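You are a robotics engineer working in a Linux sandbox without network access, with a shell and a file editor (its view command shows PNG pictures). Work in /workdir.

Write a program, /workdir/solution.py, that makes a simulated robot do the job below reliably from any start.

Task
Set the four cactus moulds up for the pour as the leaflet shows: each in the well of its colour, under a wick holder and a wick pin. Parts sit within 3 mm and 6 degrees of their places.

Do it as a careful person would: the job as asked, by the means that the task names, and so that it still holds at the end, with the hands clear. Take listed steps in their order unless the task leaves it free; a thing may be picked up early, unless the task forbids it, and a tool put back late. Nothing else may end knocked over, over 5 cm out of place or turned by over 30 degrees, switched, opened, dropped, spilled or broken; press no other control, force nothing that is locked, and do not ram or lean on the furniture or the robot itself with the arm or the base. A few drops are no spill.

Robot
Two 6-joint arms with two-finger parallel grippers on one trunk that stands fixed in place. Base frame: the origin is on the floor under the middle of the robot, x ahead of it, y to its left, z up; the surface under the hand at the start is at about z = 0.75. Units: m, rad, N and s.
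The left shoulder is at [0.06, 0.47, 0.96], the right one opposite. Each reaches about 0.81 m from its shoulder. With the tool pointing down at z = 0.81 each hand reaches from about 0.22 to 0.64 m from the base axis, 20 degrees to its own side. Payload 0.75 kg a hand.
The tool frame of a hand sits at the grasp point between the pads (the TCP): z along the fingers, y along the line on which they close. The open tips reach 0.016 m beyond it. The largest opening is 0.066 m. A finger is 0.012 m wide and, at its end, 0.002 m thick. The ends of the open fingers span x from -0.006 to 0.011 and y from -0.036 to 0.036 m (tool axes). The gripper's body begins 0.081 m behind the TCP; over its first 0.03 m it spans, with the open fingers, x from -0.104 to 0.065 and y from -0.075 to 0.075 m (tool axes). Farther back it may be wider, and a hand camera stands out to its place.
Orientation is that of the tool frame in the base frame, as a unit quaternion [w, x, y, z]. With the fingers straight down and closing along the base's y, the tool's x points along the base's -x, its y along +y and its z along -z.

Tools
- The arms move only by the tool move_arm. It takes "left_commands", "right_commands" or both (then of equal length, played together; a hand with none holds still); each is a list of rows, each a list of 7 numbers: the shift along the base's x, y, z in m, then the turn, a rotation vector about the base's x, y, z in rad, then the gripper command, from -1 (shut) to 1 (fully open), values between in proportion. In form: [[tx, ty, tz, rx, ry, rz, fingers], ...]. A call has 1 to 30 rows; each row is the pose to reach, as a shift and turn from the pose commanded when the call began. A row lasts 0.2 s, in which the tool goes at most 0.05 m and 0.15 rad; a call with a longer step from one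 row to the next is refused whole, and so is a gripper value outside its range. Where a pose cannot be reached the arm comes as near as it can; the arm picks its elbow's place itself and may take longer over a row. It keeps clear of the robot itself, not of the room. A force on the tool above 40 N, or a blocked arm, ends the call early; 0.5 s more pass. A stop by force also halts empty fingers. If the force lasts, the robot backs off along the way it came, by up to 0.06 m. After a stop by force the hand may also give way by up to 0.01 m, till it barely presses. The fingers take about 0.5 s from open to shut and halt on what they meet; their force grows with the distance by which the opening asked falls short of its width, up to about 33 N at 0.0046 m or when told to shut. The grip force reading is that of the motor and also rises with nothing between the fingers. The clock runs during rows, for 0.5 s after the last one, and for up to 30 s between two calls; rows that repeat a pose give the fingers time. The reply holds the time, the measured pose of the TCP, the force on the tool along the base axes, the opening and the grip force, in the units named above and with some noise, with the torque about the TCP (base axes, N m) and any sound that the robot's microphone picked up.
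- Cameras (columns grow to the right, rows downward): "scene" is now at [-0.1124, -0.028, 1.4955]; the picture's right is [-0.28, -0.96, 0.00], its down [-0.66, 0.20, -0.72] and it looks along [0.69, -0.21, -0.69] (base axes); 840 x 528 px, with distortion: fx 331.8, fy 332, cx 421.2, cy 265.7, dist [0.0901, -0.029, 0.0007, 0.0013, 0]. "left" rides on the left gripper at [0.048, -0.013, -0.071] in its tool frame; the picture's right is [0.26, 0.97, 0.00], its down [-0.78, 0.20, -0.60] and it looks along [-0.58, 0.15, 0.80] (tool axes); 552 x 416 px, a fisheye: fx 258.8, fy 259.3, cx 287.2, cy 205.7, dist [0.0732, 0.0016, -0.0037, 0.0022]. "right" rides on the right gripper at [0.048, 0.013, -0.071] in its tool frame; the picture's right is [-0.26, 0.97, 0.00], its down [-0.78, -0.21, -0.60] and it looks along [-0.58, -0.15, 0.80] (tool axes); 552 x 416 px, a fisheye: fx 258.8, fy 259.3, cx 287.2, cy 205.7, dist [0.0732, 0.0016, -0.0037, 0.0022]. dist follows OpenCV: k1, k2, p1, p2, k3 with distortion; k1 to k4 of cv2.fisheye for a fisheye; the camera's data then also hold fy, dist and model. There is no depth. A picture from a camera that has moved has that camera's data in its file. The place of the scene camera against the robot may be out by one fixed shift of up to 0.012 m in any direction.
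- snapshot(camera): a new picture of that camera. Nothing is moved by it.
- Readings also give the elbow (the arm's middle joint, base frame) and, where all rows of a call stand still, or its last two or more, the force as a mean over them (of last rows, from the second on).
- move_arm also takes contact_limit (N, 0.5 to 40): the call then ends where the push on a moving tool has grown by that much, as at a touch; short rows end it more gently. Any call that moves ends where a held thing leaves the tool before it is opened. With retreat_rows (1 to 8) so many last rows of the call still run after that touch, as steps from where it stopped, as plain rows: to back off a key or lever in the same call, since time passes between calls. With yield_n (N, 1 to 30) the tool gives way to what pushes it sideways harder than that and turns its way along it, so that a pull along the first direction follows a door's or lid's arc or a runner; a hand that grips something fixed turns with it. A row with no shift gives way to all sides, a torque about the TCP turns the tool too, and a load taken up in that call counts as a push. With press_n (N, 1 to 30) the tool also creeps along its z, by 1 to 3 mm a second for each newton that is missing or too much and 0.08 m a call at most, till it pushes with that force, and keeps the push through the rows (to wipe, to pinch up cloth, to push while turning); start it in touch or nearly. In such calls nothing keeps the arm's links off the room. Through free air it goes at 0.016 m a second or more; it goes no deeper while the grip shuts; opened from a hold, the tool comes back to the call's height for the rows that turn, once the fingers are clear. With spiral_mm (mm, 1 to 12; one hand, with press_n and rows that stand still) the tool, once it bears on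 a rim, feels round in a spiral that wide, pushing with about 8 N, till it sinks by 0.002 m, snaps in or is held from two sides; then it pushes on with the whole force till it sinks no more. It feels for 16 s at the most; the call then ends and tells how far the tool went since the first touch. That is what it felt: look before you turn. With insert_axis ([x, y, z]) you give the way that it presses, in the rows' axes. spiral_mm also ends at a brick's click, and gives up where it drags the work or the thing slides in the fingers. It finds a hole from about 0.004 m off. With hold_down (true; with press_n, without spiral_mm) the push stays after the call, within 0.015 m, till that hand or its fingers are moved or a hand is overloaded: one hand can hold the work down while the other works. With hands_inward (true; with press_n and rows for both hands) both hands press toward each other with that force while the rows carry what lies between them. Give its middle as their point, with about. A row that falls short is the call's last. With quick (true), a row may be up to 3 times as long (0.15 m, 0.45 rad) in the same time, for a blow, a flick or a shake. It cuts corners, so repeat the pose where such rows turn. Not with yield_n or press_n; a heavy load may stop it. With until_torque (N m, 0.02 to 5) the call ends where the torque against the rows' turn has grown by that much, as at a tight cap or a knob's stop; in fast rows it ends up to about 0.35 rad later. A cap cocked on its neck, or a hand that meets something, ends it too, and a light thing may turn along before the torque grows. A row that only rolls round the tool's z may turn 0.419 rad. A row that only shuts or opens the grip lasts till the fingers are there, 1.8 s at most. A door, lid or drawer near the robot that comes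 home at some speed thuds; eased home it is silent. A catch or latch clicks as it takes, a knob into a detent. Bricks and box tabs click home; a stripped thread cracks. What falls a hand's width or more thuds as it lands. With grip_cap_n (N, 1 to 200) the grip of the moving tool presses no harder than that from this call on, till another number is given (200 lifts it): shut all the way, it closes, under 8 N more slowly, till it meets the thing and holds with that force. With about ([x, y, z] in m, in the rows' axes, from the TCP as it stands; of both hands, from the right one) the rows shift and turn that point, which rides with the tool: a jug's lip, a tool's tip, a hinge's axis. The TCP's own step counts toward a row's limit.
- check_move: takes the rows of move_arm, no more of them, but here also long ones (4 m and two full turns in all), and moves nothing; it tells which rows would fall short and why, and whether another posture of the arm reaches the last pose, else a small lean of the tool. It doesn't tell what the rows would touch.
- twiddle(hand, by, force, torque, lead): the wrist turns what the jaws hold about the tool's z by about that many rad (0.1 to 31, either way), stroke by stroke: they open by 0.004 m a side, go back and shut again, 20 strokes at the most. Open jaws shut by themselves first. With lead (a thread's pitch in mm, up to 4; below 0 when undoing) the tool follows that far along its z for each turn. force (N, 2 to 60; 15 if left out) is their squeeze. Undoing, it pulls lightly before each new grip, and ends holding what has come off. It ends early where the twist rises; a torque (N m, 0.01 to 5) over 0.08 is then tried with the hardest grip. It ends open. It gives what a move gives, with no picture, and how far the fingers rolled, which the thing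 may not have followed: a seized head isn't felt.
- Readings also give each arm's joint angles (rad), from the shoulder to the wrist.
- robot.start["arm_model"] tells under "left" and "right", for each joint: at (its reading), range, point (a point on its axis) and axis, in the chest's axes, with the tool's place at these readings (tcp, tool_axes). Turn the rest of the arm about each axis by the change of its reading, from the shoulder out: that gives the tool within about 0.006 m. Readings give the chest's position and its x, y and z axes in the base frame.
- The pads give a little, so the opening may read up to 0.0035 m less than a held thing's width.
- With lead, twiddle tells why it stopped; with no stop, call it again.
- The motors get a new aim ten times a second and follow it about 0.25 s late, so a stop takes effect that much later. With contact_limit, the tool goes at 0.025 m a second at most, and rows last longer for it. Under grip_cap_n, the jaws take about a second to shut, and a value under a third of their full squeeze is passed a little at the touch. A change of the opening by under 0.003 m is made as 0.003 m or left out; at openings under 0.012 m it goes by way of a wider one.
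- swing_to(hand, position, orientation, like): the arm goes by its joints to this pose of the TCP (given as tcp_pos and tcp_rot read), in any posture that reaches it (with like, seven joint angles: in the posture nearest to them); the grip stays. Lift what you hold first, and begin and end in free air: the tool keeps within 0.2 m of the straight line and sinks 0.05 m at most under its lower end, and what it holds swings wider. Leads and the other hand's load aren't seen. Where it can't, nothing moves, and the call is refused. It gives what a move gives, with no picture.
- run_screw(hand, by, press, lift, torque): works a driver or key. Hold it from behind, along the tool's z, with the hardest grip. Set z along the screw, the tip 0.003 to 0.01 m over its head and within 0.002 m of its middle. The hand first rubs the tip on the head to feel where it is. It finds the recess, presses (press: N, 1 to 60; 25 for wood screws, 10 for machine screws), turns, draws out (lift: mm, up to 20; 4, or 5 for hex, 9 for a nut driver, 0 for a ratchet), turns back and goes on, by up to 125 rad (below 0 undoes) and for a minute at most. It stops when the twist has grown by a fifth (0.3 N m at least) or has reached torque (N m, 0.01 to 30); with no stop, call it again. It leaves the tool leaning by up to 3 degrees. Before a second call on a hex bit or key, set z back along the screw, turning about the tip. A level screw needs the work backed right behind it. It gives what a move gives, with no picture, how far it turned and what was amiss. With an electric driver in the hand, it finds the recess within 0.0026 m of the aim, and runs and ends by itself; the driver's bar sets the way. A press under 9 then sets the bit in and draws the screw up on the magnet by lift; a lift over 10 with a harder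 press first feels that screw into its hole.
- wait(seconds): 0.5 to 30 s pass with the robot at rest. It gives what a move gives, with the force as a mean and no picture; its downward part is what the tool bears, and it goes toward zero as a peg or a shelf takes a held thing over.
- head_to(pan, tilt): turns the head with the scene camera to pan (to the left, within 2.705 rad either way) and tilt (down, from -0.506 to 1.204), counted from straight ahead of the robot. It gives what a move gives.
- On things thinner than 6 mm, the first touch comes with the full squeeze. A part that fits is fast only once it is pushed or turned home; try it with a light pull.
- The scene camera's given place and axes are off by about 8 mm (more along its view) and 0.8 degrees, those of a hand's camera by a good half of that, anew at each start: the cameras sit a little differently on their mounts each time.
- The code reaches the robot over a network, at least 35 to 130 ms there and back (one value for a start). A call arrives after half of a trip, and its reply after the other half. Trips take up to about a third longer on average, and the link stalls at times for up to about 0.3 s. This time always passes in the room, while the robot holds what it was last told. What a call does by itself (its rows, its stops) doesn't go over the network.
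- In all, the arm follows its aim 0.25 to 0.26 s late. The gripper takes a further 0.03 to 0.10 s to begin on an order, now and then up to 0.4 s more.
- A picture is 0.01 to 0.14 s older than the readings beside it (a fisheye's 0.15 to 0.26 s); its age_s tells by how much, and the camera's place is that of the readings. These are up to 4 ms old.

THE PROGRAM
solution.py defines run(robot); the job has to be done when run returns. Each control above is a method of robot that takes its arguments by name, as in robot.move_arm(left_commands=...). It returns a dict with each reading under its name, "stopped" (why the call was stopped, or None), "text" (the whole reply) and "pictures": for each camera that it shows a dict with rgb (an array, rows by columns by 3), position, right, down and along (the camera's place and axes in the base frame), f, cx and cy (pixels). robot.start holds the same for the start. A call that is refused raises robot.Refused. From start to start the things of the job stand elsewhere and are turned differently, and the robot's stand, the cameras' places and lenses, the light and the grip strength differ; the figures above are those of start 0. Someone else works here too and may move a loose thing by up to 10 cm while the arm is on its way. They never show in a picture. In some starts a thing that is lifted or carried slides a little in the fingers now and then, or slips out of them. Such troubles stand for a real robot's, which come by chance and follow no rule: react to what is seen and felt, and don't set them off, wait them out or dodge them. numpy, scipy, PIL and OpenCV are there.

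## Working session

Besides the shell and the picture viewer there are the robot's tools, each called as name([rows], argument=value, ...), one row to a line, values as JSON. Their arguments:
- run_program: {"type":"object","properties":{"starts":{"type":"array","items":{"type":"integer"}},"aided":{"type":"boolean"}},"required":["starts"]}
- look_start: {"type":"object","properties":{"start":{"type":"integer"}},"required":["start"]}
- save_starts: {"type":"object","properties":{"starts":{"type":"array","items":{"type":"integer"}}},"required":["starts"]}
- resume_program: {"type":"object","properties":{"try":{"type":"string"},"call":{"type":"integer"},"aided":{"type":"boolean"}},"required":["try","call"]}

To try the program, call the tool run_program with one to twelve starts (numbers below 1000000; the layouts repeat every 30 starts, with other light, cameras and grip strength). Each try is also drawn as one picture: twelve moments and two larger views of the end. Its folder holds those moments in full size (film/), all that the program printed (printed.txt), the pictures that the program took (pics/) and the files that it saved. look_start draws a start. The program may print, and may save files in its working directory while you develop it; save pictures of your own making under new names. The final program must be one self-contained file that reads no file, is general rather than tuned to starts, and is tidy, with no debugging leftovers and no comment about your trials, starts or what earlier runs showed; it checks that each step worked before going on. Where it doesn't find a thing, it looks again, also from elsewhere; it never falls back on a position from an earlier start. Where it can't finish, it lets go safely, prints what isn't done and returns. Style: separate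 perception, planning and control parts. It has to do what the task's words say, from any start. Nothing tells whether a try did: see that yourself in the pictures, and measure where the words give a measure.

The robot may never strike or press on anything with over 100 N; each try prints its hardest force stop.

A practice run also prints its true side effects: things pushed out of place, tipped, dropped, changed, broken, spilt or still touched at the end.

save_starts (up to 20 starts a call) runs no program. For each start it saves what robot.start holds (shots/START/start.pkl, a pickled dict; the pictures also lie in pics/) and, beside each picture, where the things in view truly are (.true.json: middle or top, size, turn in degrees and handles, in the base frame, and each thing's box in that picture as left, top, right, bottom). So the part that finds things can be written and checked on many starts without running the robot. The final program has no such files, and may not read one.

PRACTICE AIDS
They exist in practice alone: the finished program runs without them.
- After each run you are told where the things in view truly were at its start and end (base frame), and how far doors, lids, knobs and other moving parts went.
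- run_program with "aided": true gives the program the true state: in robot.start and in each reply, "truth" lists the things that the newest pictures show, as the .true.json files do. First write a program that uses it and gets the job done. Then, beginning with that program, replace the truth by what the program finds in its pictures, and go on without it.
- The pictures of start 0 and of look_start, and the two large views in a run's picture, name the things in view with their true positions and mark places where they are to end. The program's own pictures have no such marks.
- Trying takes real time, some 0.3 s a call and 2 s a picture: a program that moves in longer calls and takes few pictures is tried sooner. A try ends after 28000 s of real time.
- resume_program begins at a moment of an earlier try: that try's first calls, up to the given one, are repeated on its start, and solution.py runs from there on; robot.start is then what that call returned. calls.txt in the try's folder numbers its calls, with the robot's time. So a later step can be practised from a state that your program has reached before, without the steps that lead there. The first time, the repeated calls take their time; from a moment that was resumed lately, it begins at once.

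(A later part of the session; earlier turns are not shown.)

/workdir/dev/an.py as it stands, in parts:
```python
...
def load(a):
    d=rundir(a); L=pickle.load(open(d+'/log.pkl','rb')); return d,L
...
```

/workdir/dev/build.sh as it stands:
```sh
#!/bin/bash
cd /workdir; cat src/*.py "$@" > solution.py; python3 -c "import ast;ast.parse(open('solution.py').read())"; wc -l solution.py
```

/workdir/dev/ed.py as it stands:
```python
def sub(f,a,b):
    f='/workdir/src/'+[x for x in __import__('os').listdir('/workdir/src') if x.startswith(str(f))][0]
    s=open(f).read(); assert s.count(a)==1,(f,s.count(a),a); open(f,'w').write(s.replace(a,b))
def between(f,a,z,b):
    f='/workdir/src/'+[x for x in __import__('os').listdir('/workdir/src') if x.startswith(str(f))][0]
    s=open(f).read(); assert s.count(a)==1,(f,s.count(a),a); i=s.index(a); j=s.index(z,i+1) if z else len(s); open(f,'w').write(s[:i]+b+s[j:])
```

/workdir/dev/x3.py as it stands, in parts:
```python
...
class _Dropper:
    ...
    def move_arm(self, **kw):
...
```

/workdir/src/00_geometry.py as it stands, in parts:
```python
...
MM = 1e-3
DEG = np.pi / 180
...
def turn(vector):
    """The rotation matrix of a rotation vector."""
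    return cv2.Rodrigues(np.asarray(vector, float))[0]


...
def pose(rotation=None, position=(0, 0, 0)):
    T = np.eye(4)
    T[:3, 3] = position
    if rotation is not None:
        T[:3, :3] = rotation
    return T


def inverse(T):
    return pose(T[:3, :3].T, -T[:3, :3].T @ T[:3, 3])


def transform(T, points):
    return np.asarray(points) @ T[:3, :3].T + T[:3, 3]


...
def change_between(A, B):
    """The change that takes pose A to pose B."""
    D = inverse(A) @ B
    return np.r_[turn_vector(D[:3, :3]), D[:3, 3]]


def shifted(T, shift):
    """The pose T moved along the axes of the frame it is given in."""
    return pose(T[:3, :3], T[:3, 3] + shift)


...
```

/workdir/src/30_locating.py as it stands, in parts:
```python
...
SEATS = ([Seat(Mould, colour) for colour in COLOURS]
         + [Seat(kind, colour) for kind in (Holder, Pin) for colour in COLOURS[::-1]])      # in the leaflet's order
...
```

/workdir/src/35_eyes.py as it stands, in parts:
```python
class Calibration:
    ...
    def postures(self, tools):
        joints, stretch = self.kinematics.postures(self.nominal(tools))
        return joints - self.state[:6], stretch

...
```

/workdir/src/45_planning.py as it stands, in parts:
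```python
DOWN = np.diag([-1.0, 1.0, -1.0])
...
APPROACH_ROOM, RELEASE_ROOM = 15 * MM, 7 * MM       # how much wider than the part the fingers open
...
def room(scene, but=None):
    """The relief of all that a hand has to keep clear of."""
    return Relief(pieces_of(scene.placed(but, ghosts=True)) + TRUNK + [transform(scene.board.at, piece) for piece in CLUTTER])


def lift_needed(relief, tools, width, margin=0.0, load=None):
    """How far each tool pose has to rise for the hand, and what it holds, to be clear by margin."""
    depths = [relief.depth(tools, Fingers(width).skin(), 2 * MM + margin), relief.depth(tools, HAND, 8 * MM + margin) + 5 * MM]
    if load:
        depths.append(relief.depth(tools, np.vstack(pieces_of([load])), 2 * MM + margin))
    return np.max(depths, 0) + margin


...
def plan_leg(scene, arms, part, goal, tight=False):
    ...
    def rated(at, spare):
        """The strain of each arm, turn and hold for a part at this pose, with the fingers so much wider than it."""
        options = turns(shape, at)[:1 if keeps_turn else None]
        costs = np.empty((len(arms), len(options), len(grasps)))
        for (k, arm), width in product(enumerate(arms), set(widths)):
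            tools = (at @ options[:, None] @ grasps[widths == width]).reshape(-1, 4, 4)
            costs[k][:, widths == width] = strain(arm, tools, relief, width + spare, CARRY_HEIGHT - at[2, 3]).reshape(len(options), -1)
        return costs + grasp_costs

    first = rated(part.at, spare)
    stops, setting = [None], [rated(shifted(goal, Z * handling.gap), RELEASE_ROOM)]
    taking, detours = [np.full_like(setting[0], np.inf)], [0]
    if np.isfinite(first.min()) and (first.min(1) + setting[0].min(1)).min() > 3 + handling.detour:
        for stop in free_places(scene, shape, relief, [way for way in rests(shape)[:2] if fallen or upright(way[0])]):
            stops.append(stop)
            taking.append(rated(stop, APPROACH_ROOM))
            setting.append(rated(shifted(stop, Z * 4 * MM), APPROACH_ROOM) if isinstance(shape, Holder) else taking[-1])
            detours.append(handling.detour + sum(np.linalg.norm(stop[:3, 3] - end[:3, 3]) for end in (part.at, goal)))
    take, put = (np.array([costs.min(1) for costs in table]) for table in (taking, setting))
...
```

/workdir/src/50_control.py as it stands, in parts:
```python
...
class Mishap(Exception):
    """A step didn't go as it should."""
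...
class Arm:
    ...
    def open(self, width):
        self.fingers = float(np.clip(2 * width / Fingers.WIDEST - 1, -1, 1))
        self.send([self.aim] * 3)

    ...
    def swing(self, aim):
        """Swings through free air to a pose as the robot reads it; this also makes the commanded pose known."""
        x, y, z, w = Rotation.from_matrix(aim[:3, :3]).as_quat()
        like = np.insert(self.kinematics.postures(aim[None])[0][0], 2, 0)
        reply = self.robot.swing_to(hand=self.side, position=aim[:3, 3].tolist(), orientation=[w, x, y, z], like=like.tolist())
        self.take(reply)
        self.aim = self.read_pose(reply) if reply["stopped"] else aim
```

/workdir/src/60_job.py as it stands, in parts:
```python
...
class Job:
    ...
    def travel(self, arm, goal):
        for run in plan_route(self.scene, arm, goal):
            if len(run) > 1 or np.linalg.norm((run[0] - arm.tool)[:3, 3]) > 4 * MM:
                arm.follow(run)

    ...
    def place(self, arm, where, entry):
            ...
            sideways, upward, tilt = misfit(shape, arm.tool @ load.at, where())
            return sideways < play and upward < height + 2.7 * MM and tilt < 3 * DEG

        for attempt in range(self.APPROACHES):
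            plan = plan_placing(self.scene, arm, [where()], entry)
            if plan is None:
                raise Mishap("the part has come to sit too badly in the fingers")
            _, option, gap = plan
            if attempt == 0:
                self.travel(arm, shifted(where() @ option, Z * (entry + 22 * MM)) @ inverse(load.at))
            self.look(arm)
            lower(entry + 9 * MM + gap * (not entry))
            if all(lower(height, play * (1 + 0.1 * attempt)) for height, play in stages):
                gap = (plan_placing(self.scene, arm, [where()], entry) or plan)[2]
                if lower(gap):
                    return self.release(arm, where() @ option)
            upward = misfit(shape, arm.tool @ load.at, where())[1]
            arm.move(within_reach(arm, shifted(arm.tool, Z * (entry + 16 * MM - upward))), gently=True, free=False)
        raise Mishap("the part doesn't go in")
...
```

```bash
cd /workdir; export OMP_NUM_THREADS=1; python3 dev/t3.py > /tmp/t3_old.txt; cat > /tmp/e1.py <<'EOF'
exec(open('/workdir/dev/ed.py').read())
sub('45', "stops, setting = [None], [rated(shifted(goal, Z * handling.gap), RELEASE_ROOM)]", "stops, setting = [None], [rated(shifted(goal, Z * handling.gap), max(spare, RELEASE_ROOM))]")
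EOF
python3 /tmp/e1.py; python3 dev/t3.py > /tmp/t3_new.txt; paste -d'\n' /tmp/t3_old.txt /tmp/t3_new.txt | cut -c1-420
```

```text
0 [0.415, -0.07] MpuL8/-67>-67~82@-107,73 MpuR8/45>45~84 MyeL8/-45>-45~83@-107,73 MyeR8/45>45~84 MblL16/-45>-45~92 MpiL8/-45>-45~86 HpiR27/0>0~96 HblR8/0>0~91 HyeR0/0>0~84 HpuR0/0>0~75 PpiR16/59>59~95 PblR8/59>59~89 PyeR0/45>45~84 PpuR0/29>29~75 t 0.7
0 [0.415, -0.07] MpuL8/-67>-67~82@-107,73 MpuR8/45>45~84 MyeL8/-45>-45~83@-107,73 MyeR8/45>45~84 MblL16/-45>-45~92 MpiL8/-45>-45~86 HpiR27/0>0~96 HblR8/0>0~91 HyeR0/0>0~84 HpuR0/0>0~75 PpiR16/59>59~95 PblR8/59>59~89 PyeR0/45>45~84 PpuR0/29>29~75 t 0.8
1 [0.465, -0.07] MpuL8/-45>-45~87@-107,73 MpuR8/45>45~88 MyeL8/-45>-45~87@-107,73 MyeR8/45>45~88 MblL8/-67>-67~82@-107,105 MblR16/45>45~89 MpiL8/-45>-45~92 HpiR8/0>100~84@-107,41 HpiL16/-80>0~90T HblR16/0>0~93 HyeR8/0>0~86 HpuR8/0>0~78 PpiR27/75>75~95 PblR16/59>59~90 PyeR8/45>45~85 PpuR8/45>45~77 t 2.4
1 [0.465, -0.07] MpuL8/-45>-45~87@-107,73 MpuR8/45>45~88 MyeL8/-45>-45~87@-107,73 MyeR8/45>45~88 MblL8/-67>-67~82@-107,105 MblR16/45>45~89 MpiL8/-45>-45~92 HpiR8/0>100~84@-107,41 HpiL16/-80>0~90T HblR16/0>0~93 HyeR8/0>0~86 HpuR8/0>0~78 PpiR27/75>75~95 PblR16/59>59~90 PyeR8/45>45~85 PpuR8/45>45~77 t 2.4
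2 [0.415, -0.02] MpuL8/-67>-67~80@-107,41 MpuR8/45>45~86 MyeL22/-45>-45~93 MblL8/-45>-45~90 MpiL8/-45>-45~80 HpiR8/0>80~82@-107,9 HpiL8/-100>180~88 HblR16/0>0~95 HyeR8/0>0~87 HpuR8/0>0~77 PpiR27/-75>59~95T PblR16/75>75~91 PyeR8/59>59~85 PpuR0/29>29~81 t 2.1
2 [0.415, -0.02] MpuL8/-67>-67~80@-107,41 MpuR8/45>45~86 MyeL22/-45>-45~93 MblL8/-45>-45~90 MpiL8/-45>-45~80 HpiR8/0>80~82@-107,9 HpiL8/-100>180~88 HblR16/0>0~95 HyeR8/0>0~87 HpuR8/0>0~77 PpiR27/-75>59~95T PblR16/75>75~91 PyeR8/59>59~85 PpuR0/29>29~81 t 2.0
3 [0.415, -0.12] MpuR16/45>45~94 MyeL8/-45>-45~85@-107,105 MyeR8/45>45~81 MblL8/-67>-67~80@-107,137 MblR8/45>45~86 MpiL8/-45>-45~93 HpiR8/0>0~95 HblR0/0>0~87 HyeR0/0>0~78 HpuR0/0>0~70 PpiR8/59>59~93 PblR8/75>75~83 PyeR0/29>29~79 PpuR0/14>14~71 t 0.9
3 [0.415, -0.12] MpuR16/45>45~94 MyeL8/-45>-45~85@-107,105 MyeR8/45>45~81 MblL8/-67>-67~80@-107,137 MblR8/45>45~86 MpiL8/-45>-45~93 HpiR8/0>0~95 HblR0/0>0~87 HyeR0/0>0~78 HpuR0/0>0~70 PpiR8/59>59~93 PblR8/75>75~83 PyeR0/29>29~79 PpuR0/14>14~71 t 0.9
4 [0.515, -0.22] MpuR16/45>45~88 MyeR22/45>45~95 MblR27/44>44~94 MpiL16/-45>-45~89@-107,233 MpiR16/45>45~89 HpiR8/0>0~93 HblR8/0>0~85 HyeR8/0>0~79 HpuR8/0>0~74 PpiR8/45>45~93 PblR8/29>29~85 PyeR8/14>14~79 PpuR8/14>14~74 t 0.7
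4 [0.515, -0.22] MpuR16/45>45~88 MyeR22/45>45~95 MblR27/44>44~94 MpiL16/-45>-45~89@-107,233 MpiR16/45>45~89 HpiR8/0>0~93 HblR8/0>0~85 HyeR8/0>0~79 HpuR8/0>0~74 PpiR8/45>45~93 PblR8/29>29~85 PyeR8/14>14~79 PpuR8/14>14~74 t 0.6
6 [0.515, -0.12] MpuR27/44>44~95 MyeL16/-45>-45~88@-140,105 MyeR8/45>45~87 MblL8/-45>-45~86@-140,137 MblR16/45>45~90 MpiL22/-45>-45~95 HpiR8/0>119~85@-107,41 HpiL31/-60>0~96T HblR16/0>0~92 HyeR8/0>0~87 HpuR8/0>0~80 PpiR22/45>45~95 PblR16/59>59~90 PyeR8/29>29~87 PpuR8/29>29~80 t 2.3
6 [0.515, -0.12] MpuR27/44>44~95 MyeL16/-45>-45~88@-140,105 MyeR8/45>45~87 MblL8/-45>-45~86@-140,137 MblR16/45>45~90 MpiL22/-45>-45~95 HpiR8/0>119~85@-107,41 HpiL31/-60>0~96T HblR16/0>0~92 HyeR8/0>0~87 HpuR8/0>0~80 PpiR22/45>45~95 PblR16/59>59~90 PyeR8/29>29~87 PpuR8/29>29~80 t 2.1
10 [0.465, -0.12] MpuR22/45>45~94 MyeL8/-45>-45~89@-107,105 MyeR8/45>45~85 MblL8/-45>-45~82@-140,137 MblR8/45>45~88 MpiL16/-45>-45~93 HpiR16/0>0~97 HblR8/0>0~90 HyeR8/0>0~81 HpuR8/0>0~73 PpiR16/59>59~93 PblR8/45>45~89 PyeR8/45>45~80 PpuR8/45>45~73 t 0.9
10 [0.465, -0.12] MpuR22/45>45~94 MyeL8/-45>-45~89@-107,105 MyeR8/45>45~85 MblL8/-45>-45~82@-140,137 MblR8/45>45~88 MpiL16/-45>-45~93 HpiR16/0>0~97 HblR8/0>0~90 HyeR8/0>0~81 HpuR8/0>0~73 PpiR16/59>59~93 PblR8/45>45~89 PyeR8/45>45~80 PpuR8/45>45~73 t 0.8
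17 [0.465, -0.22] MpuR8/45>45~88 MyeR16/45>45~93 MblR16/45>45~96 MpiL8/-45>-45~88@-107,233 MpiR8/45>45~89 HpiR8/0>0~87 HblR8/0>0~79 HyeR8/0>0~72 HpuR8/0>0~66 PpiR8/45>45~86 PblR8/45>45~78 PyeR8/29>29~71 PpuR8/29>29~66 t 0.7
17 [0.465, -0.22] MpuR8/45>45~88 MyeR16/45>45~93 MblR16/45>45~96 MpiL8/-45>-45~88@-107,233 MpiR8/45>45~89 HpiR8/0>0~87 HblR8/0>0~79 HyeR8/0>0~72 HpuR8/0>0~66 PpiR8/45>45~86 PblR8/45>45~78 PyeR8/29>29~71 PpuR8/29>29~66 t 0.6
22 [0.465, -0.02] MpuL8/-45>-45~89@-107,9 MpuR8/45>45~86 MyeL27/-45>-45~95 MblL8/-45>-45~95 MpiL8/-22>-22~86 HpiR8/0>100~87@-107,9 HpiL8/-80>180~94 HblR27/0>0~96 HyeR8/0>0~92 HpuR8/0>0~83 PpiL40/-75>-75~96 PblR22/75>75~94 PyeR8/45>45~91 PpuR8/45>45~82 t 2.0
22 [0.465, -0.02] MpuL8/-45>-45~89@-107,9 MpuR8/45>45~86 MyeL27/-45>-45~95 MblL8/-45>-45~95 MpiL8/-22>-22~86 HpiR8/0>100~87@-107,9 HpiL8/-80>180~94 HblR27/0>0~96 HyeR8/0>0~92 HpuR8/0>0~83 PpiL40/-75>-75~96 PblR22/75>75~94 PyeR8/45>45~91 PpuR8/45>45~82 t 2.0
27 [0.465, -0.17] MpuR16/45>45~90 MyeR22/45>45~96 MblL8/-45>-45~87@-107,169 MblR8/45>45~87 MpiL27/-45>-45~93 HpiR8/0>0~93 HblR8/0>0~84 HyeR8/0>0~76 HpuR8/0>0~69 PpiR8/45>45~92 PblR8/45>45~83 PyeR8/45>45~76 PpuR8/29>29~69 t 0.6
27 [0.465, -0.17] MpuR16/45>45~90 MyeR22/45>45~96 MblL8/-45>-45~87@-107,169 MblR8/45>45~87 MpiL27/-45>-45~93 HpiR8/0>0~93 HblR8/0>0~84 HyeR8/0>0~76 HpuR8/0>0~69 PpiR8/45>45~92 PblR8/45>45~83 PyeR8/45>45~76 PpuR8/29>29~69 t 0.6
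28 [0.415, -0.17] MpuR8/45>45~91 MyeR16/45>45~94 MblL8/-67>-67~78@-107,201 MblR8/45>45~88 MpiL16/-45>-45~95 HpiR8/0>0~88 HblR0/0>0~82 HyeR0/0>0~73 HpuR0/0>0~66 PpiR8/75>75~87 PblR0/29>29~82 PyeR0/14>14~74 PpuR0/14>14~67 t 0.6
28 [0.415, -0.17] MpuR8/45>45~91 MyeR16/45>45~94 MblL8/-67>-67~78@-107,201 MblR8/45>45~88 MpiL16/-45>-45~95 HpiR8/0>0~88 HblR0/0>0~82 HyeR0/0>0~73 HpuR0/0>0~66 PpiR8/75>75~87 PblR0/29>29~82 PyeR0/14>14~74 PpuR0/14>14~67 t 0.6
```

```bash
cd /workdir; export OMP_NUM_THREADS=1; cat > /tmp/e1.py <<'EOF'
exec(open('/workdir/dev/ed.py').read())
sub('45', "max(spare, RELEASE_ROOM))]", "RELEASE_ROOM)]")
sub('60', """            if attempt == 0:
                self.travel(arm, shifted(where() @ option, Z * (entry + 22 * MM)) @ inverse(load.at))
""", """            above = shifted(where() @ option, Z * (entry + 22 * MM)) @ inverse(load.at)
            if attempt == 0 or np.linalg.norm(change_between(arm.tool, above)[:3]) > 15 * DEG:
                self.travel(arm, above)
""")
EOF
python3 /tmp/e1.py; python3 dev/drops.py 026_start279 | head -20; python3 dev/an.py show 026_start279 118 165 | cut -c1-200
```

```text
6 # calibrate
10 pick Mpu left tilt 0 lean 7
21 # set_down
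21 place [-107.9 74.0 0.0] tilt 0
30 pick Mpu right tilt 0 lean 8
46 place [0.0 -120.0 8.0] tilt 0
61 pick Mye left tilt 0 lean 7
75 # set_down
75 place [-108.3 74.0 0.1] tilt 0
86 pick Mye right tilt 0 lean 7
102 place [0.0 -40.0 8.0] tilt 0
117 pick Mbl left tilt 0 lean 16
131 place [0.0 40.0 8.0] tilt 0
134 MISHAP the left arm stopped: stopped in row 17 (left hand): the held thing left the tool; the commanded pose is now the measured one
141   hints Mbl left [-4.1 47 42.1] [-5.1 48 42.1] [-5.1 48 46.1]
150   find Mbl [-1.2 41.5 36.1]t29 z-39 x0 | M[-2.0 41.0 36.0]t29 y-97
150 pick Mbl right tilt 29 lean 17
165 place [0.0 40.0 8.0] tilt 0
192 pick Mpi left tilt 0 lean 7
206 place [0.0 120.0 8.0] tilt 0
119  mv r   F [-120.4 -411.0 175.9] err [1.2 -0.3 -0.7] 0.2° w 58.2 F [0.2 0.2 -0.9]
120 swing_to None
121  mv l   F [15.8 -277.2 -183.8] err [0.3 0.5 -0.2] 0.1° w 58.0 F [-1.2 1.9 0.0]
123 look [-0.2 -0.9 0.2] 0.2° board:96 
124  mv l   F [-0.5 1.7 -28.4] err [-0.5 -0.5 0.3] 0.4° w 66.0 F [0.5 -1.3 1.1]
125 look [-0.2 -0.4 -0.3] 0.1° board:96 
126  mv l g F [0.6 1.0 -17.0] err [-0.0 -0.2 0.2] 0.1° w 66.0 F [-0.9 -0.7 1.1]
127 look [-0.6 -0.3 0.1] 0.1° board:96 Mpi:58 
128 shut w 47.1 f 9.7
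129 look [-0.0 0.0 -0.0] 0.0° board:100 load:86 dload [0.1 -0.2 -0.3 0.0 0.1 0.2] togoal [-99.6 346.7 -7.5] tilt 0.3 E[-0.6 0.6 0.5] t0
130  mv l g   [0.0 0.0 26.4] err [0.3 0.6 -1.2] 0.3° w 47.1 F [-0.4 0.0 -3.0]
131 look [0.0 -0.1 0.2] 0.1° board:100 load:86 dload [-0.0 0.1 -0.0 0.0 -0.0 -0.1] togoal [-99.1 347.2 17.7] tilt 0.1 E[-0.1 1.1 0.7] t0
--- place [0.0 40.0 8.0]
132  mv l   F [0.0 0.0 50.6] err [0.2 0.7 -1.2] 0.6° w 47.1 F [-0.6 0.4 -3.0]
132 follow Mishap('the left arm stopped: stopped in row 17 (left hand): the held thing left the tool; the commanded pose is now the measured one')
133 move_arm stopped in row 17 (left hand): the held thing left the tool; the commanded pose is now the measured one
134 wait None
134 MISHAP the left arm stopped: stopped in row 17 (left hand): the held thing left the tool; the commanded pose is now the measured one
134 # recover 
135  mv l g   [0.0 0.0 30.0] err [1.3 -4.5 17.8] 2.2° w 0.0 F [-0.6 0.1 -1.8]
136 swing_to None
138 look [0.7 0.0 -0.1] 0.9° board:100 stand:81 
===== ('Mould', 'blue')
138 # search 
139  mv l   F [-12.6 52.9 16.6] err [-0.1 0.4 0.9] 0.5° w 65.8 F [3.5 -5.0 -1.0]
141 look [0.8 0.1 -0.0] 0.5° board:94 stand:77 
141 # examine 
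142  mv l   F [11.9 -17.3 -41.6] err [2.0 -0.0 1.7] 0.6° w 65.8 F [-2.0 3.1 0.1]
143  mv l   F [-2.0 0.0 -13.7] err [0.4 0.9 -0.1] 0.3° w 65.8 F [1.6 -1.4 1.2]
145 look [-0.4 -0.3 -0.4] 0.1° board:92 stand:70 
146  mv l   F [0.0 0.0 13.1] err [-0.8 -0.1 0.3] 0.3° w 65.8 F [0.1 0.0 -2.2]
147  mv l   F [-32.9 -9.6 -0.3] err [-2.2 0.7 -2.2] 0.6° w 65.8 F [1.4 -1.3 1.2]
148  mv l   F [2.2 -0.7 -13.4] err [-1.5 -1.0 2.2] 0.3° w 65.8 F [0.4 -1.0 1.5]
150 look [0.4 -0.4 1.0] 0.4° board:96 stand:80 
150 find Mbl True [412.3 -21.3 777.7][3.8 -3.2 8.7]
150 accept Mbl False [-8.9 47.8 18.8] tilt 29.9
--- pick Mbl right [412.3 -21.3 777.7] lean 17
152  mv l   F [-85.1 528.2 145.7] err [-0.4 0.0 -1.7] 0.4° w 65.8 F [-0.3 -0.4 -1.3]
153 swing_to None
154  mv r   F [125.7 486.6 -161.9] err [0.9 0.1 1.9] 0.7° w 58.2 F [-2.6 -2.6 0.8]
155  mv r   F [-0.9 -0.1 -10.9] err [-0.3 0.3 0.3] 0.4° w 58.2 F [-0.2 0.1 1.1]
157 look [0.9 0.1 0.1] 0.2° board:100 stand:93 
157 accept Mbl False [-9.3 47.9 19.1] tilt 29.9
158  mv r   F [-1.1 -0.1 -27.7] err [0.2 0.3 0.2] 0.3° w 66.0 F [-0.3 0.0 1.4]
159 look [0.1 -0.1 -0.1] 0.2° board:100 stand:92 
160  mv r g F [-0.2 -0.2 -16.9] err [-0.6 0.3 -0.4] 0.2° w 66.0 F [0.8 0.1 1.0]
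161 look [0.3 -0.1 0.0] 0.1° stand:89 
162 shut w 47.5 f 9.9
163 look [-0.1 -0.1 0.1] 0.1° stand:90 load:89 dload [0.3 0.5 0.1 0.2 0.1 -0.6] E[0.5 0.1 0.0] t29
164  mv r g   [0.0 0.0 26.4] err [1.0 -1.0 0.3] 0.4° w 47.5 F [1.5 0.7 -3.4]
165 look [-0.1 0.2 -0.4] 0.1° board:100 stand:96 load:86 dload [0.0 -0.0 0.0 0.0 -0.0 -0.0] E[0.1 0.5 0.9] t29
--- place [0.0 40.0 8.0]
166  mv r   F [0.0 0.0 37.3] err [0.2 -1.4 -0.1] 0.5° w 47.5 F [-0.3 1.2 -3.3]
```

```bash
cd /workdir; cat > dev/x4.py <<'EOF'


# ---- experiment: moulds thrown down so that they tip
SEATS[:] = SEATS[:4]
_place = Job.place


def _throwing(self, arm, where, entry):
    if not hasattr(self, "rng"):
        self.rng, self.thrown = np.random.default_rng(int(abs(self.robot.start["right_tcp_pos"][0]) * 1e4)), []
    rng, part = self.rng, arm.load.part
    if entry and part not in self.thrown and len(self.thrown) < 3 and rng.random() < 0.8:
        for _ in range(300):
            side = np.sign(arm.kinematics.shoulder[1])
            spot = transform(self.scene.stand.at, [rng.uniform(-0.12, 0.0), rng.uniform(-0.14, 0.2), rng.uniform(0.125, 0.15)])
            now = np.arctan2(-arm.tool[2, 0], -arm.tool[2, 2])
            R = turn(Z * (-side * rng.uniform(20, 60) * DEG)) @ turn(-Y * min(now + rng.uniform(55, 75) * DEG, 85 * DEG)) @ DOWN
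            tool = pose(R, spot)
            q, stretch = arm.calibration.postures(tool[None])
            if stretch[0] < 0.95 and abs(q[0, 3]) < 3 and q[0, 2] < 2.6 and lift_needed(room(self.scene), tool[None], 0.066, 10 * MM, arm.load)[0] < 0:
                self.thrown.append(part)
                upright_tool = pose(arm.tool[:3, :3], spot)
                self.travel(arm, upright_tool)
                x, y, z, w = Rotation.from_matrix(R).as_quat()
                back = arm.aim
                self.robot.swing_to(hand=arm.side, position=spot.tolist(), orientation=[w, x, y, z])
                key = arm.side + "_commands"
                self.robot.move_arm(**{key: [[0, 0, 0, 0, 0, 0, 1]] * 4})
                self.robot.move_arm(**{key: [[0, 0, 0.02, 0, 0, 0, -1]] * 5})
                arm.swing(back)
                raise Mishap("THROWN")
    return _place(self, arm, where, entry)


Job.place = _throwing
EOF
dev/build.sh dev/x4.py dev/hook.py
```

```text
2290 solution.py
```

run_program(starts=[303,301,304,310], aided=true)

```text
start 303: the program ran to its end; ended at 3147 s after 1469 calls; force stops 0; side effects: mould purple is still touched; picture: runs/027_start303/film.png
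truly, at the start (base frame, m): pink cactus mould middle [0.415, 0.185, 0.779], turned -90.0 degrees; three-hole wick holder middle [0.415, -0.33, 0.773], turned -90.0 degrees; wick pin middle [0.285, -0.29, 0.792], turned -90.0 degrees; blue cactus mould middle [0.315, 0.185, 0.779], turned -90.0 degrees; three-hole wick holder middle [0.415, -0.37, 0.773], turned -90.0 degrees; wick pin middle [0.285, -0.34, 0.792], turned -90.0 degrees; yellow cactus mould middle [0.415, 0.097, 0.779], turned -90.0 degrees; three-hole wick holder middle [0.415, -0.41, 0.773], turned -90.0 degrees; wick pin middle [0.285, -0.39, 0.792], turned -90.0 degrees; purple cactus mould middle [0.315, 0.097, 0.779], turned -90.0 degrees; three-hole wick holder middle [0.415, -0.45, 0.773], turned -90.0 degrees; wick pin middle [0.285, -0.44, 0.792], turned -90.0 degrees; cactus mould board middle [0.355, -0.12, 0.778], turned -90.0 degrees; mould stand middle [0.415, -0.12, 0.789], turned -90.0 degrees; brown mailer box middle [0.552, 0.3, 0.763], turned -88.0 degrees; round candle glass middle [0.56, 0.16, 0.773], turned -90.0 degrees
truly, at the end (base frame, m): pink cactus mould middle [0.49, -0.11, 0.796], turned 180.0 degrees; three-hole wick holder middle [0.415, -0.33, 0.773], turned -90.0 degrees; wick pin middle [0.285, -0.29, 0.792], turned -90.0 degrees; blue cactus mould middle [0.315, 0.185, 0.779], turned -90.0 degrees; three-hole wick holder middle [0.415, -0.37, 0.773], turned -90.0 degrees; wick pin middle [0.285, -0.34, 0.792], turned -90.0 degrees; yellow cactus mould middle [0.415, 0.097, 0.779], turned -90.0 degrees; three-hole wick holder middle [0.415, -0.41, 0.773], turned -90.0 degrees; wick pin middle [0.285, -0.39, 0.792], turned -90.0 degrees; purple cactus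 mould middle [0.199, -0.054, 0.775], turned 0.0 degrees; three-hole wick holder middle [0.415, -0.45, 0.773], turned -90.0 degrees; wick pin middle [0.285, -0.44, 0.792], turned -90.0 degrees; small flower mould middle [0.534, -0.633, 0.756], turned -65.0 degrees; flat daisy mould middle [0.573, -0.561, 0.755], turned -77.0 degrees; cactus mould middle [0.537, -0.688, 0.769], turned -90.0 degrees; ink pad middle [0.6, 0.445, 0.758], turned -90.0 degrees
truly, parts that move: kitchen scale tare button slides from 0 (shut) to 2 (open) mm: -0 at the start, -0 to -0 on the way, -0 at the end; tool case lid turns from 0 (shut) to 100 (open) degrees: -0 at the start, -0 to -0 on the way, -0 at the end; heat dial turns from 0 (shut) to 252 (open) degrees: 0 at the start, 0 to 0 on the way, 0 at the end
30 advance: THROWN
163 advance: no part for it can be found and grasped
284 advance: no part for it can be found and grasped
325 advance: no part for it can be found and grasped
363 advance: no part for it can be found and grasped
467 advance: a part isn't where it was
571 advance: no part for it can be found and grasped
668 advance: no part for it can be found and grasped
765 advance: no part for it can be found and grasped
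769 advance: no part for it can be found and grasped
773 advance: no part for it can be found and grasped
777 advance: no part for it can be found and grasped
781 advance: no part for it can be found and grasped
785 advance: no part for it can be found and grasped
1416 not done: mould at purple well
1416 not done: mould at yellow well
1416 not done: mould at blue well
1416 not done: mould at pink well
calls 1416 cpu 307 mishaps 96

start 301: the program ran to its end; ended at 1898 s after 935 calls; force stops 0; side effects: none; picture: runs/027_start301/film.png
truly, at the start (base frame, m): pink cactus mould middle [0.465, 0.235, 0.779], turned -90.0 degrees; three-hole wick holder middle [0.465, -0.28, 0.773], turned -90.0 degrees; wick pin middle [0.335, -0.24, 0.792], turned -90.0 degrees; blue cactus mould middle [0.365, 0.235, 0.779], turned -90.0 degrees; three-hole wick holder middle [0.465, -0.32, 0.773], turned -90.0 degrees; wick pin middle [0.335, -0.29, 0.792], turned -90.0 degrees; yellow cactus mould middle [0.465, 0.147, 0.779], turned -90.0 degrees; three-hole wick holder middle [0.465, -0.36, 0.773], turned -90.0 degrees; wick pin middle [0.335, -0.34, 0.792], turned -90.0 degrees; purple cactus mould middle [0.365, 0.147, 0.779], turned -90.0 degrees; three-hole wick holder middle [0.465, -0.4, 0.773], turned -90.0 degrees; wick pin middle [0.335, -0.39, 0.792], turned -90.0 degrees; mould stand middle [0.465, -0.07, 0.789], turned -90.0 degrees; cactus mould board middle [0.405, -0.07, 0.778], turned -90.0 degrees; kitchen scale tare button middle [0.589, 0.02, 0.769], slid to -0.0 (shut 0.0, open 0.002); seven-cup succulent mould middle [0.611, -0.113, 0.836], turned -80.0 degrees
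truly, at the end (base frame, m): pink cactus mould middle [0.464, 0.05, 0.787], turned 23.0 degrees; three-hole wick holder middle [0.465, -0.28, 0.773], turned -90.0 degrees; wick pin middle [0.335, -0.24, 0.792], turned -90.0 degrees; blue cactus mould middle [0.464, -0.031, 0.787], turned 160.0 degrees; three-hole wick holder middle [0.465, -0.32, 0.773], turned -90.0 degrees; wick pin middle [0.335, -0.29, 0.792], turned -90.0 degrees; yellow cactus mould middle [0.465, -0.11, 0.787], turned -90.0 degrees; three-hole wick holder middle [0.465, -0.36, 0.773], turned -90.0 degrees; wick pin middle [0.335, -0.34, 0.792], turned -90.0 degrees; purple cactus mould middle [0.464, -0.191, 0.787], turned -45.0 degrees; three-hole wick holder middle [0.465, -0.4, 0.773], turned -90.0 degrees; wick pin middle [0.335, -0.39, 0.792], turned -90.0 degrees; small flower mould middle [0.585, -0.583, 0.756], turned -65.0 degrees; cactus mould middle [0.588, -0.638, 0.769], turned -90.0 degrees; flat daisy mould middle [0.623, -0.511, 0.755], turned -77.0 degrees; ink pad middle [0.65, 0.495, 0.758], turned -90.0 degrees
truly, parts that move: kitchen scale tare button slides from 0 (shut) to 2 (open) mm: -0 at the start, -0 to -0 on the way, -0 at the end; tool case lid turns from 0 (shut) to 100 (open) degrees: -0 at the start, -0 to -0 on the way, -0 at the end
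52 advance: THROWN
220 advance: THROWN
243 advance: a part isn't where it was
334 advance: a part isn't where it was
403 advance: a part isn't where it was
421 advance: no part for it can be found and grasped
434 advance: no part for it can be found and grasped
447 advance: no part for it can be found and grasped
482 advance: a part isn't where it was
508 advance: no part for it can be found and grasped
527 advance: no part for it can be found and grasped
546 advance: no part for it can be found and grasped
574 advance: no part for it can be found and grasped
593 advance: no part for it can be found and grasped
935 not done: mould at blue well
calls 935 cpu 231 mishaps 24

start 304: the program ran to its end; ended at 2782 s after 1354 calls; force stops 0; side effects: none; picture: runs/027_start304/film.png
truly, at the start (base frame, m): pink cactus mould middle [0.515, 0.085, 0.779], turned -90.0 degrees; three-hole wick holder middle [0.515, -0.43, 0.773], turned -90.0 degrees; wick pin middle [0.385, -0.39, 0.792], turned -90.0 degrees; blue cactus mould middle [0.415, 0.085, 0.779], turned -90.0 degrees; three-hole wick holder middle [0.515, -0.47, 0.773], turned -90.0 degrees; wick pin middle [0.385, -0.44, 0.792], turned -90.0 degrees; yellow cactus mould middle [0.515, -0.003, 0.779], turned -90.0 degrees; three-hole wick holder middle [0.515, -0.51, 0.773], turned -90.0 degrees; wick pin middle [0.385, -0.49, 0.792], turned -90.0 degrees; purple cactus mould middle [0.415, -0.003, 0.779], turned -90.0 degrees; three-hole wick holder middle [0.515, -0.55, 0.773], turned -90.0 degrees; wick pin middle [0.385, -0.54, 0.792], turned -90.0 degrees; cactus mould board middle [0.455, -0.22, 0.778], turned -90.0 degrees; mould stand middle [0.515, -0.22, 0.789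], turned -90.0 degrees; brown mailer box middle [0.652, 0.2, 0.763], turned -88.0 degrees; seven-cup succulent mould middle [0.661, -0.263, 0.836], turned -80.0 degrees
truly, at the end (base frame, m): pink cactus mould middle [0.514, -0.1, 0.787], turned -90.0 degrees; three-hole wick holder middle [0.515, -0.43, 0.773], turned -90.0 degrees; wick pin middle [0.385, -0.39, 0.792], turned -90.0 degrees; blue cactus mould middle [0.515, -0.26, 0.794], turned -29.0 degrees; three-hole wick holder middle [0.515, -0.47, 0.773], turned -90.0 degrees; wick pin middle [0.385, -0.44, 0.792], turned -90.0 degrees; yellow cactus mould middle [0.514, -0.179, 0.793], turned -117.0 degrees; three-hole wick holder middle [0.515, -0.51, 0.773], turned -90.0 degrees; wick pin middle [0.385, -0.49, 0.792], turned -90.0 degrees; purple cactus mould middle [0.515, -0.341, 0.787], turned 45.0 degrees; three-hole wick holder middle [0.515, -0.55, 0.773], turned -90.0 degrees; wick pin middle [0.385, -0.54, 0.792], turned -90.0 degrees; cactus mould board middle [0.455, -0.22, 0.778], turned -90.0 degrees; mould stand middle [0.515, -0.22, 0.789], turned -90.0 degrees
truly, parts that move: kitchen scale tare button slides from 0 (shut) to 2 (open) mm: -0 at the start, -0 to -0 on the way, -0 at the end; tool case lid turns from 0 (shut) to 100 (open) degrees: -0 at the start, -0 to -0 on the way, -0 at the end
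27 advance: a part isn't where it was
35 advance: THROWN
120 advance: a part isn't where it was
138 advance: a part isn't where it was
156 advance: a part isn't where it was
174 advance: a part isn't where it was
192 advance: a part isn't where it was
210 advance: a part isn't where it was
327 advance: THROWN
353 advance: a part isn't where it was
370 advance: a part isn't where it was
396 advance: a part isn't where it was
413 advance: a part isn't where it was
445 advance: a part isn't where it was
1354 not done: mould at yellow well
1354 not done: mould at blue well
calls 1354 cpu 320 mishaps 53

start 310: the program ran to its end; ended at 3237 s after 1538 calls; force stops 0; side effects: none; picture: runs/027_start310/film.png
truly, at the start (base frame, m): pink cactus mould middle [0.465, 0.185, 0.779], turned -90.0 degrees; three-hole wick holder middle [0.465, -0.33, 0.773], turned -90.0 degrees; wick pin middle [0.335, -0.29, 0.792], turned -90.0 degrees; blue cactus mould middle [0.365, 0.185, 0.779], turned -90.0 degrees; three-hole wick holder middle [0.465, -0.37, 0.773], turned -90.0 degrees; wick pin middle [0.335, -0.34, 0.792], turned -90.0 degrees; yellow cactus mould middle [0.465, 0.097, 0.779], turned -90.0 degrees; three-hole wick holder middle [0.465, -0.41, 0.773], turned -90.0 degrees; wick pin middle [0.335, -0.39, 0.792], turned -90.0 degrees; purple cactus mould middle [0.365, 0.097, 0.779], turned -90.0 degrees; three-hole wick holder middle [0.465, -0.45, 0.773], turned -90.0 degrees; wick pin middle [0.335, -0.44, 0.792], turned -90.0 degrees; cactus mould board middle [0.405, -0.12, 0.778], turned -90.0 degrees; mould stand middle [0.465, -0.12, 0.789], turned -90.0 degrees; brown mailer box middle [0.602, 0.3, 0.763], turned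 -88.0 degrees; seven-cup succulent mould middle [0.611, -0.163, 0.836], turned -80.0 degrees
truly, at the end (base frame, m): pink cactus mould middle [0.465, 0.185, 0.779], turned -90.0 degrees; three-hole wick holder middle [0.465, -0.33, 0.773], turned -90.0 degrees; wick pin middle [0.335, -0.29, 0.792], turned -90.0 degrees; blue cactus mould middle [0.365, 0.185, 0.779], turned -90.0 degrees; three-hole wick holder middle [0.465, -0.37, 0.773], turned -90.0 degrees; wick pin middle [0.335, -0.34, 0.792], turned -90.0 degrees; yellow cactus mould middle [0.442, -0.046, 0.811], turned -88.0 degrees; three-hole wick holder middle [0.465, -0.41, 0.773], turned -90.0 degrees; wick pin middle [0.335, -0.39, 0.792], turned -90.0 degrees; purple cactus mould middle [0.466, 0.001, 0.795], turned -137.0 degrees; three-hole wick holder middle [0.465, -0.45, 0.773], turned -90.0 degrees; wick pin middle [0.335, -0.44, 0.792], turned -90.0 degrees; ink pad middle [0.65, 0.445, 0.758], turned -90.0 degrees
truly, parts that move: kitchen scale tare button slides from 0 (shut) to 2 (open) mm: -0 at the start, -0 to -0 on the way, -0 at the end; tool case lid turns from 0 (shut) to 100 (open) degrees: -0 at the start, -0 to -0 on the way, -0 at the end; heat dial turns from 0 (shut) to 252 (open) degrees: 0 at the start, 0 to 0 on the way, 0 at the end
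34 advance: THROWN
47 advance: no part for it can be found and grasped
63 advance: no part for it can be found and grasped
78 advance: no part for it can be found and grasped
97 advance: no part for it can be found and grasped
252 advance: no part for it can be found and grasped
269 advance: no part for it can be found and grasped
285 advance: no part for it can be found and grasped
301 advance: no part for it can be found and grasped
462 advance: no part for it can be found and grasped
504 advance: no part for it can be found and grasped
517 advance: no part for it can be found and grasped
537 advance: a part isn't where it was
551 advance: no part for it can be found and grasped
1475 not done: hands are not drawn back
1475 not done: mould at purple well
1475 not done: mould at yellow well
1475 not done: mould at blue well
1475 not done: mould at pink well
1475 not done: last check of wells
calls 1475 cpu 337 mishaps 102
```

```bash
cd /workdir; export OMP_NUM_THREADS=1; python3 dev/drops.py 027_start301 | cut -c1-170 | head -120
```

```text
6 # calibrate
10 pick Mpu left tilt 0 lean 7
21 # set_down
21 place [-107.8 73.6 0.0] tilt 0
30 pick Mpu right tilt 1 lean 7
46 place [0.0 -120.0 8.0] tilt 0
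52 MISHAP THROWN
59   hints Mpu right [-92.4 95.5 25]
68   find Mpu [-89.4 95.2 25.4]t89 z-178 x-93 | M[-89.0 95.0 25.0]t90 y92
68 pick Mpu right tilt 89 lean 44
80 # set_down
80 place [-140.4 -86.1 -0.0] tilt 0
92 pick Mpu right tilt 0 lean 8
105 place [0.0 -120.0 8.0] tilt 0
120 pick Mye left tilt 0 lean 7
134 # set_down
134 place [-108.3 73.9 0.1] tilt 0
145 pick Mye right tilt 0 lean 7
161 place [0.0 -40.0 8.0] tilt 0
176 pick Mbl left tilt 0 lean 8
190 # set_down
190 place [-107.7 106.3 0.1] tilt 0
199 pick Mbl right tilt 0 lean 15
214 place [0.0 40.0 8.0] tilt 0
220 MISHAP THROWN
227   hints Mbl right [-114.8 62.5 24.2]
236   find Mbl [-114.0 62.4 25.6]t89 z-151 x-62 | M[-113.0 63.0 25.0]t90 y117
236 pick Mbl left tilt 90 lean 37
243 MISHAP a part isn't where it was
250   hints Mbl left [-113.8 62.5 25.3] [-115.8 66.5 26.3]
260   find Mbl [-113.8 62.1 25.6]t90 z26 x120 
260 pick Mbl right tilt 90 lean 7
278 # set_down
278 place [-139.7 -106.4 25.5] tilt 90
287 pick Mbl right tilt 90 lean 45
300 place [0.0 40.0 8.0] tilt 0
334 MISHAP a part isn't where it was
341   hints Mbl right [-8.4 31.3 41.9] [-9.3 26.3 74.9]
347   find Mbl - | M[-1.0 39.0 28.0]t180 y160
353   find Mbl - 
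356   hints Mbl scene [-47.5 41.7 84] [-35.5 41.8 73] [-30.5 41.9 74.9]
362   find Mbl - 
365   hints Mbl right [-7.4 28 41.9] [-7.4 29 41.9]
368   hints Mbl right
371   hints Mbl right [-5.5 35.9 45.9]
374   hints Mbl right [-17.5 40.8 47.9] [-24.5 37.8 42.9] [-8.5 40.9 41.9]
377   hints Mbl right [10.3 -235.8 41.6]
385   find Mbl - 
390   hints Mbl right [-29.1 7.8 67.9] [-29.1 4.8 48.9] [-17.3 19.9 48.9]
396   find Mbl [-5.0 35.4 42.1]t179 z165 x179 
396 pick Mbl left tilt 179 lean 37
403 MISHAP a part isn't where it was
412   hints Mbl left [-11.7 48.6 41.8] [-9.7 48.6 40.8] [-15.8 56.6 68.8]
421   find Mbl [-1.8 39.3 28.4]t173 z149 x-176 
421 MISHAP no part for it can be found and grasped
428   hints Mbl right [-8.2 31 41.8] [-11.1 26.9 68.8] [-11.1 24.9 74.8]
434   find Mbl [-5.5 35.4 34.0]t178 z102 x179 
434 MISHAP no part for it can be found and grasped
441   hints Mbl right [-8.2 30.9 41.8] [-14.1 24.9 73.8] [-12.1 26.9 69.8]
447   find Mbl [-4.2 38.6 31.6]t174 z-159 x-176 
447 MISHAP no part for it can be found and grasped
454   hints Mbl right [-9.3 31.9 41.8] [-12.2 27.8 68.8]
460   find Mbl - 
466   find Mbl - 
469   hints Mbl scene [-47.3 41.6 83.8] [-52.3 41.5 80.8] [-45.3 38.6 84.8]
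475   find Mbl [-7.8 37.2 42.0]t179 z-175 x-179 
475 pick Mbl left tilt 179 lean 37
482 MISHAP a part isn't where it was
490   hints Mbl left [-11.7 49.7 41.7] [-10.7 48.7 40.7] [5.4 34.8 48.7]
499   find Mbl - 
502   hints Mbl scene [-28.5 41.7 73.7] [-39.5 43.6 73.7] [-45.5 38.5 84.8]
508   find Mbl [-4.6 38.9 31.9]t172 z-173 x-175 
508 MISHAP no part for it can be found and grasped
515   hints Mbl right [-9.3 31.7 41.7] [-12.3 27.7 68.7] [-12.2 26.7 74.7]
521   find Mbl - 
527   find Mbl [-5.6 35.4 36.0]t178 z129 x-179 
527 MISHAP no part for it can be found and grasped
534   hints Mbl right [-9.2 32 41.7] [-13.1 28 68.7] [-16.1 26.9 73.7]
540   find Mbl - 
546   find Mbl [-5.8 35.3 36.2]t179 z81 x-179 
546 MISHAP no part for it can be found and grasped
553   hints Mbl right [-9.1 30.9 41.6] [-13.1 27.9 68.6]
559   find Mbl - 
565   find Mbl - 
568   hints Mbl scene [-42.3 39.7 74.7] [-28.4 41.8 73.6] [-45.3 38.7 84.7]
574   find Mbl [-8.0 37.3 38.5]t174 z22 x-178 
574 MISHAP no part for it can be found and grasped
581   hints Mbl right [-9.3 32 41.6] [-12.2 28 68.6]
587   find Mbl - 
593   find Mbl [-5.4 35.0 36.1]t177 z32 x179 
593 MISHAP no part for it can be found and grasped
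600   hints Mbl right [-9.1 30.9 41.6] [-12.1 26.9 68.6]
606   find Mbl - 
612   find Mbl [-4.9 34.3 36.5]t175 z0 x-177 
612 MISHAP no part for it can be found and grasped
619   hints Mbl right [-9 30.9 41.6] [-13 27.9 68.6] [-4 35 68.6]
625   find Mbl [-3.9 38.7 31.4]t177 z-127 x-177 
625 MISHAP no part for it can be found and grasped
632   hints Mbl right [-9.2 30.9 41.6] [-12.1 27.9 69.6]
638   find Mbl - 
644   find Mbl - 
647   hints Mbl scene [-28.3 41.8 73.6] [-41.2 39.7 74.6] [-45.2 38.7 85.6]
653   find Mbl [-7.3 35.8 42.1]t179 z-142 x-177 
653 pick Mbl left tilt 179 lean 37
660 MISHAP a part isn't where it was
669   hints Mbl left [-11.6 48.7 41.5] [5.6 33.9 48.5] [-18.6 55.7 74.5]
678   find Mbl [-2.2 39.6 29.0]t172 z158 x-177 
678 MISHAP no part for it can be found and grasped
685   hints Mbl right [-9.1 31.1 41.5] [-11.1 27.1 69.5] [-11 25.1 75.5]
691   find Mbl - 
697   find Mbl [-5.7 35.2 36.4]t177 z71 x179 
697 MISHAP no part for it can be found and grasped
704   hints Mbl right [-9.1 31 41.5] [-12 27 69.5] [-10 26 75.5]
710   find Mbl [-5.3 36.4 34.1]t177 z-152 x179 
710 MISHAP no part for it can be found and grasped
717   hints Mbl right [-9.2 30.9 41.5] [-12.1 27.9 69.5] [-8.1 32 80.5]
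723   find Mbl - 
729   find Mbl [-5.7 35.2 36.4]t177 z66 x179 
729 MISHAP no part for it can be found and grasped
736   hints Mbl right [-9.1 31.8 41.5] [-12 27.8 68.5] [-10.1 27.8 47.5]
```

```bash
cd /workdir; export OMP_NUM_THREADS=1; python3 dev/drops.py 027_start304 0 520 | cut -c1-170 | head -120
```

```text
6 # calibrate
11 pick Mpu right tilt 0 lean 15
27 MISHAP a part isn't where it was
30 place [0.0 -120.0 8.0] tilt 0
35 MISHAP THROWN
42   hints Mpi right [-0.4 304.4 20]
54   find Mpi [-0.2 305.1 20.0]t0 z-26 x0 | M[-93.0 128.0 25.0]t90 y-62
59   hints Mpu left [25.4 -50.3 85] [42.6 -68 69] [56.8 -84.9 68]
68   find Mpu - 
74   find Mpu - 
77   hints Mpu scene [62.7 -111 79.9] [-95.9 126.3 28.1] [68.8 -118 75.9]
83   find Mpu - 
91   find Mpu [-92.8 127.8 25.4]t90 z28 x-64 
91 pick Mpu right tilt 90 lean 7
103 # set_down
103 place [-139.9 -10.3 25.4] tilt 90
114 pick Mpu right tilt 88 lean 58
120 MISHAP a part isn't where it was
128   hints Mpu right [-140.5 8.4 25.1]
134   find Mpu [-140.1 8.3 25.5]t89 z89 x9 | M[-140.0 8.0 25.0]t90 y1
134 pick Mpu right tilt 90 lean 52
138 MISHAP a part isn't where it was
146   hints Mpu right [-140.5 8.2 25.2] [52.5 -135.4 73.6]
152   find Mpu [-140.0 8.0 25.5]t89 z89 x3 
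152 pick Mpu right tilt 90 lean 52
156 MISHAP a part isn't where it was
164   hints Mpu right [-139.5 8.4 25.2] [51.5 -141.3 74.5]
170   find Mpu [-140.2 8.3 25.6]t89 z89 x1 
170 pick Mpu right tilt 90 lean 52
174 MISHAP a part isn't where it was
182   hints Mpu right [-139.6 8.3 25.3] [45.5 -144.3 74.5]
188   find Mpu [-140.1 8.0 25.7]t89 z89 x1 
188 pick Mpu right tilt 90 lean 52
192 MISHAP a part isn't where it was
200   hints Mpu right [-139.6 8.4 25.3] [-153.6 5.2 26.4]
206   find Mpu [-139.9 8.0 24.9]t90 z90 x-6 
206 pick Mpu right tilt 90 lean 52
210 MISHAP a part isn't where it was
218   hints Mpu right [-139.6 8.4 25.4] [54.6 -141.1 74.3]
225   find Mpu [-140.2 8.1 25.8]t90 z-89 x3 
225 pick Mpu right tilt 89 lean 29
237 # set_down
237 place [-160.5 -54.1 25.7] tilt 90
248 pick Mpu right tilt 89 lean 29
261 # set_down
261 place [-140.3 -22.2 0.3] tilt 0
278 pick Mpu right tilt 0 lean 8
290 place [0.0 -120.0 8.0] tilt 0
305 pick Mye right tilt 0 lean 21
321 place [0.0 -40.0 8.0] tilt 0
327 MISHAP THROWN
334   hints Mye right [-8.8 33.5 47] [-4.8 36.6 42]
340   find Mye - | M[2.0 37.0 37.0]t35 y-122
343   hints Mye scene [-6.9 43.6 42] [-26.8 46.3 69] [-39.8 44.2 73]
349   find Mye [1.0 37.8 36.3]t21 z111 x6 
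349 pick Mye right tilt 22 lean 22
353 MISHAP a part isn't where it was
360   hints Mye right [-10.8 30.4 68.9]
366   find Mye [0.4 38.6 36.4]t18 z111 x6 
366 pick Mye right tilt 18 lean 19
370 MISHAP a part isn't where it was
377   hints Mye right [-10.8 30.4 68.9]
383   find Mye - 
386   hints Mye scene [-26.8 45.1 68.9] [-38.8 45 73.9] [-12.8 39.3 46.9]
392   find Mye [1.0 38.1 36.3]t20 z113 x6 
392 pick Mye right tilt 20 lean 21
396 MISHAP a part isn't where it was
403   hints Mye right [-5.8 33.4 47.8]
409   find Mye [0.6 38.0 36.6]t20 z111 x6 
409 pick Mye right tilt 20 lean 21
413 MISHAP a part isn't where it was
420   hints Mye right [-3.9 31.5 41.8] [-10.8 30.4 68.8]
426   find Mye - 
432   find Mye - 
435   hints Mye scene [-6.9 43.5 41.8] [-26.9 45.2 68.8] [-38.9 44 73.8]
441   find Mye [0.6 38.1 36.3]t20 z111 x6 
441 pick Mye right tilt 20 lean 20
445 MISHAP a part isn't where it was
452   hints Mye right [-5.9 33.5 47.7] [-10.8 30.4 68.7]
458   find Mye [-8.2 32.1 53.4]t172 z60 x-179 
458 pick Mye right tilt 172 lean 43
463 MISHAP a part isn't where it was
471   hints Mye right [-16.7 29.1 79.7]
477   find Mye [-2.4 33.8 45.8]t104 z72 x-108 
477 MISHAP no part for it can be found and grasped
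484   hints Mye right [-2.9 36.4 42.7] [-5.8 33.3 47.7]
490   find Mye - 
493   hints Mye scene [2.1 41.5 28.7] [-26.9 45 68.7] [-39.9 43.9 73.7]
499   find Mye [0.5 38.1 37.1]t20 z112 x6 
499 pick Mye right tilt 20 lean 21
503 MISHAP a part isn't where it was
510   hints Mye right [-10.7 30.4 68.7] [-2.8 31.5 41.7]
516   find Mye - 
```

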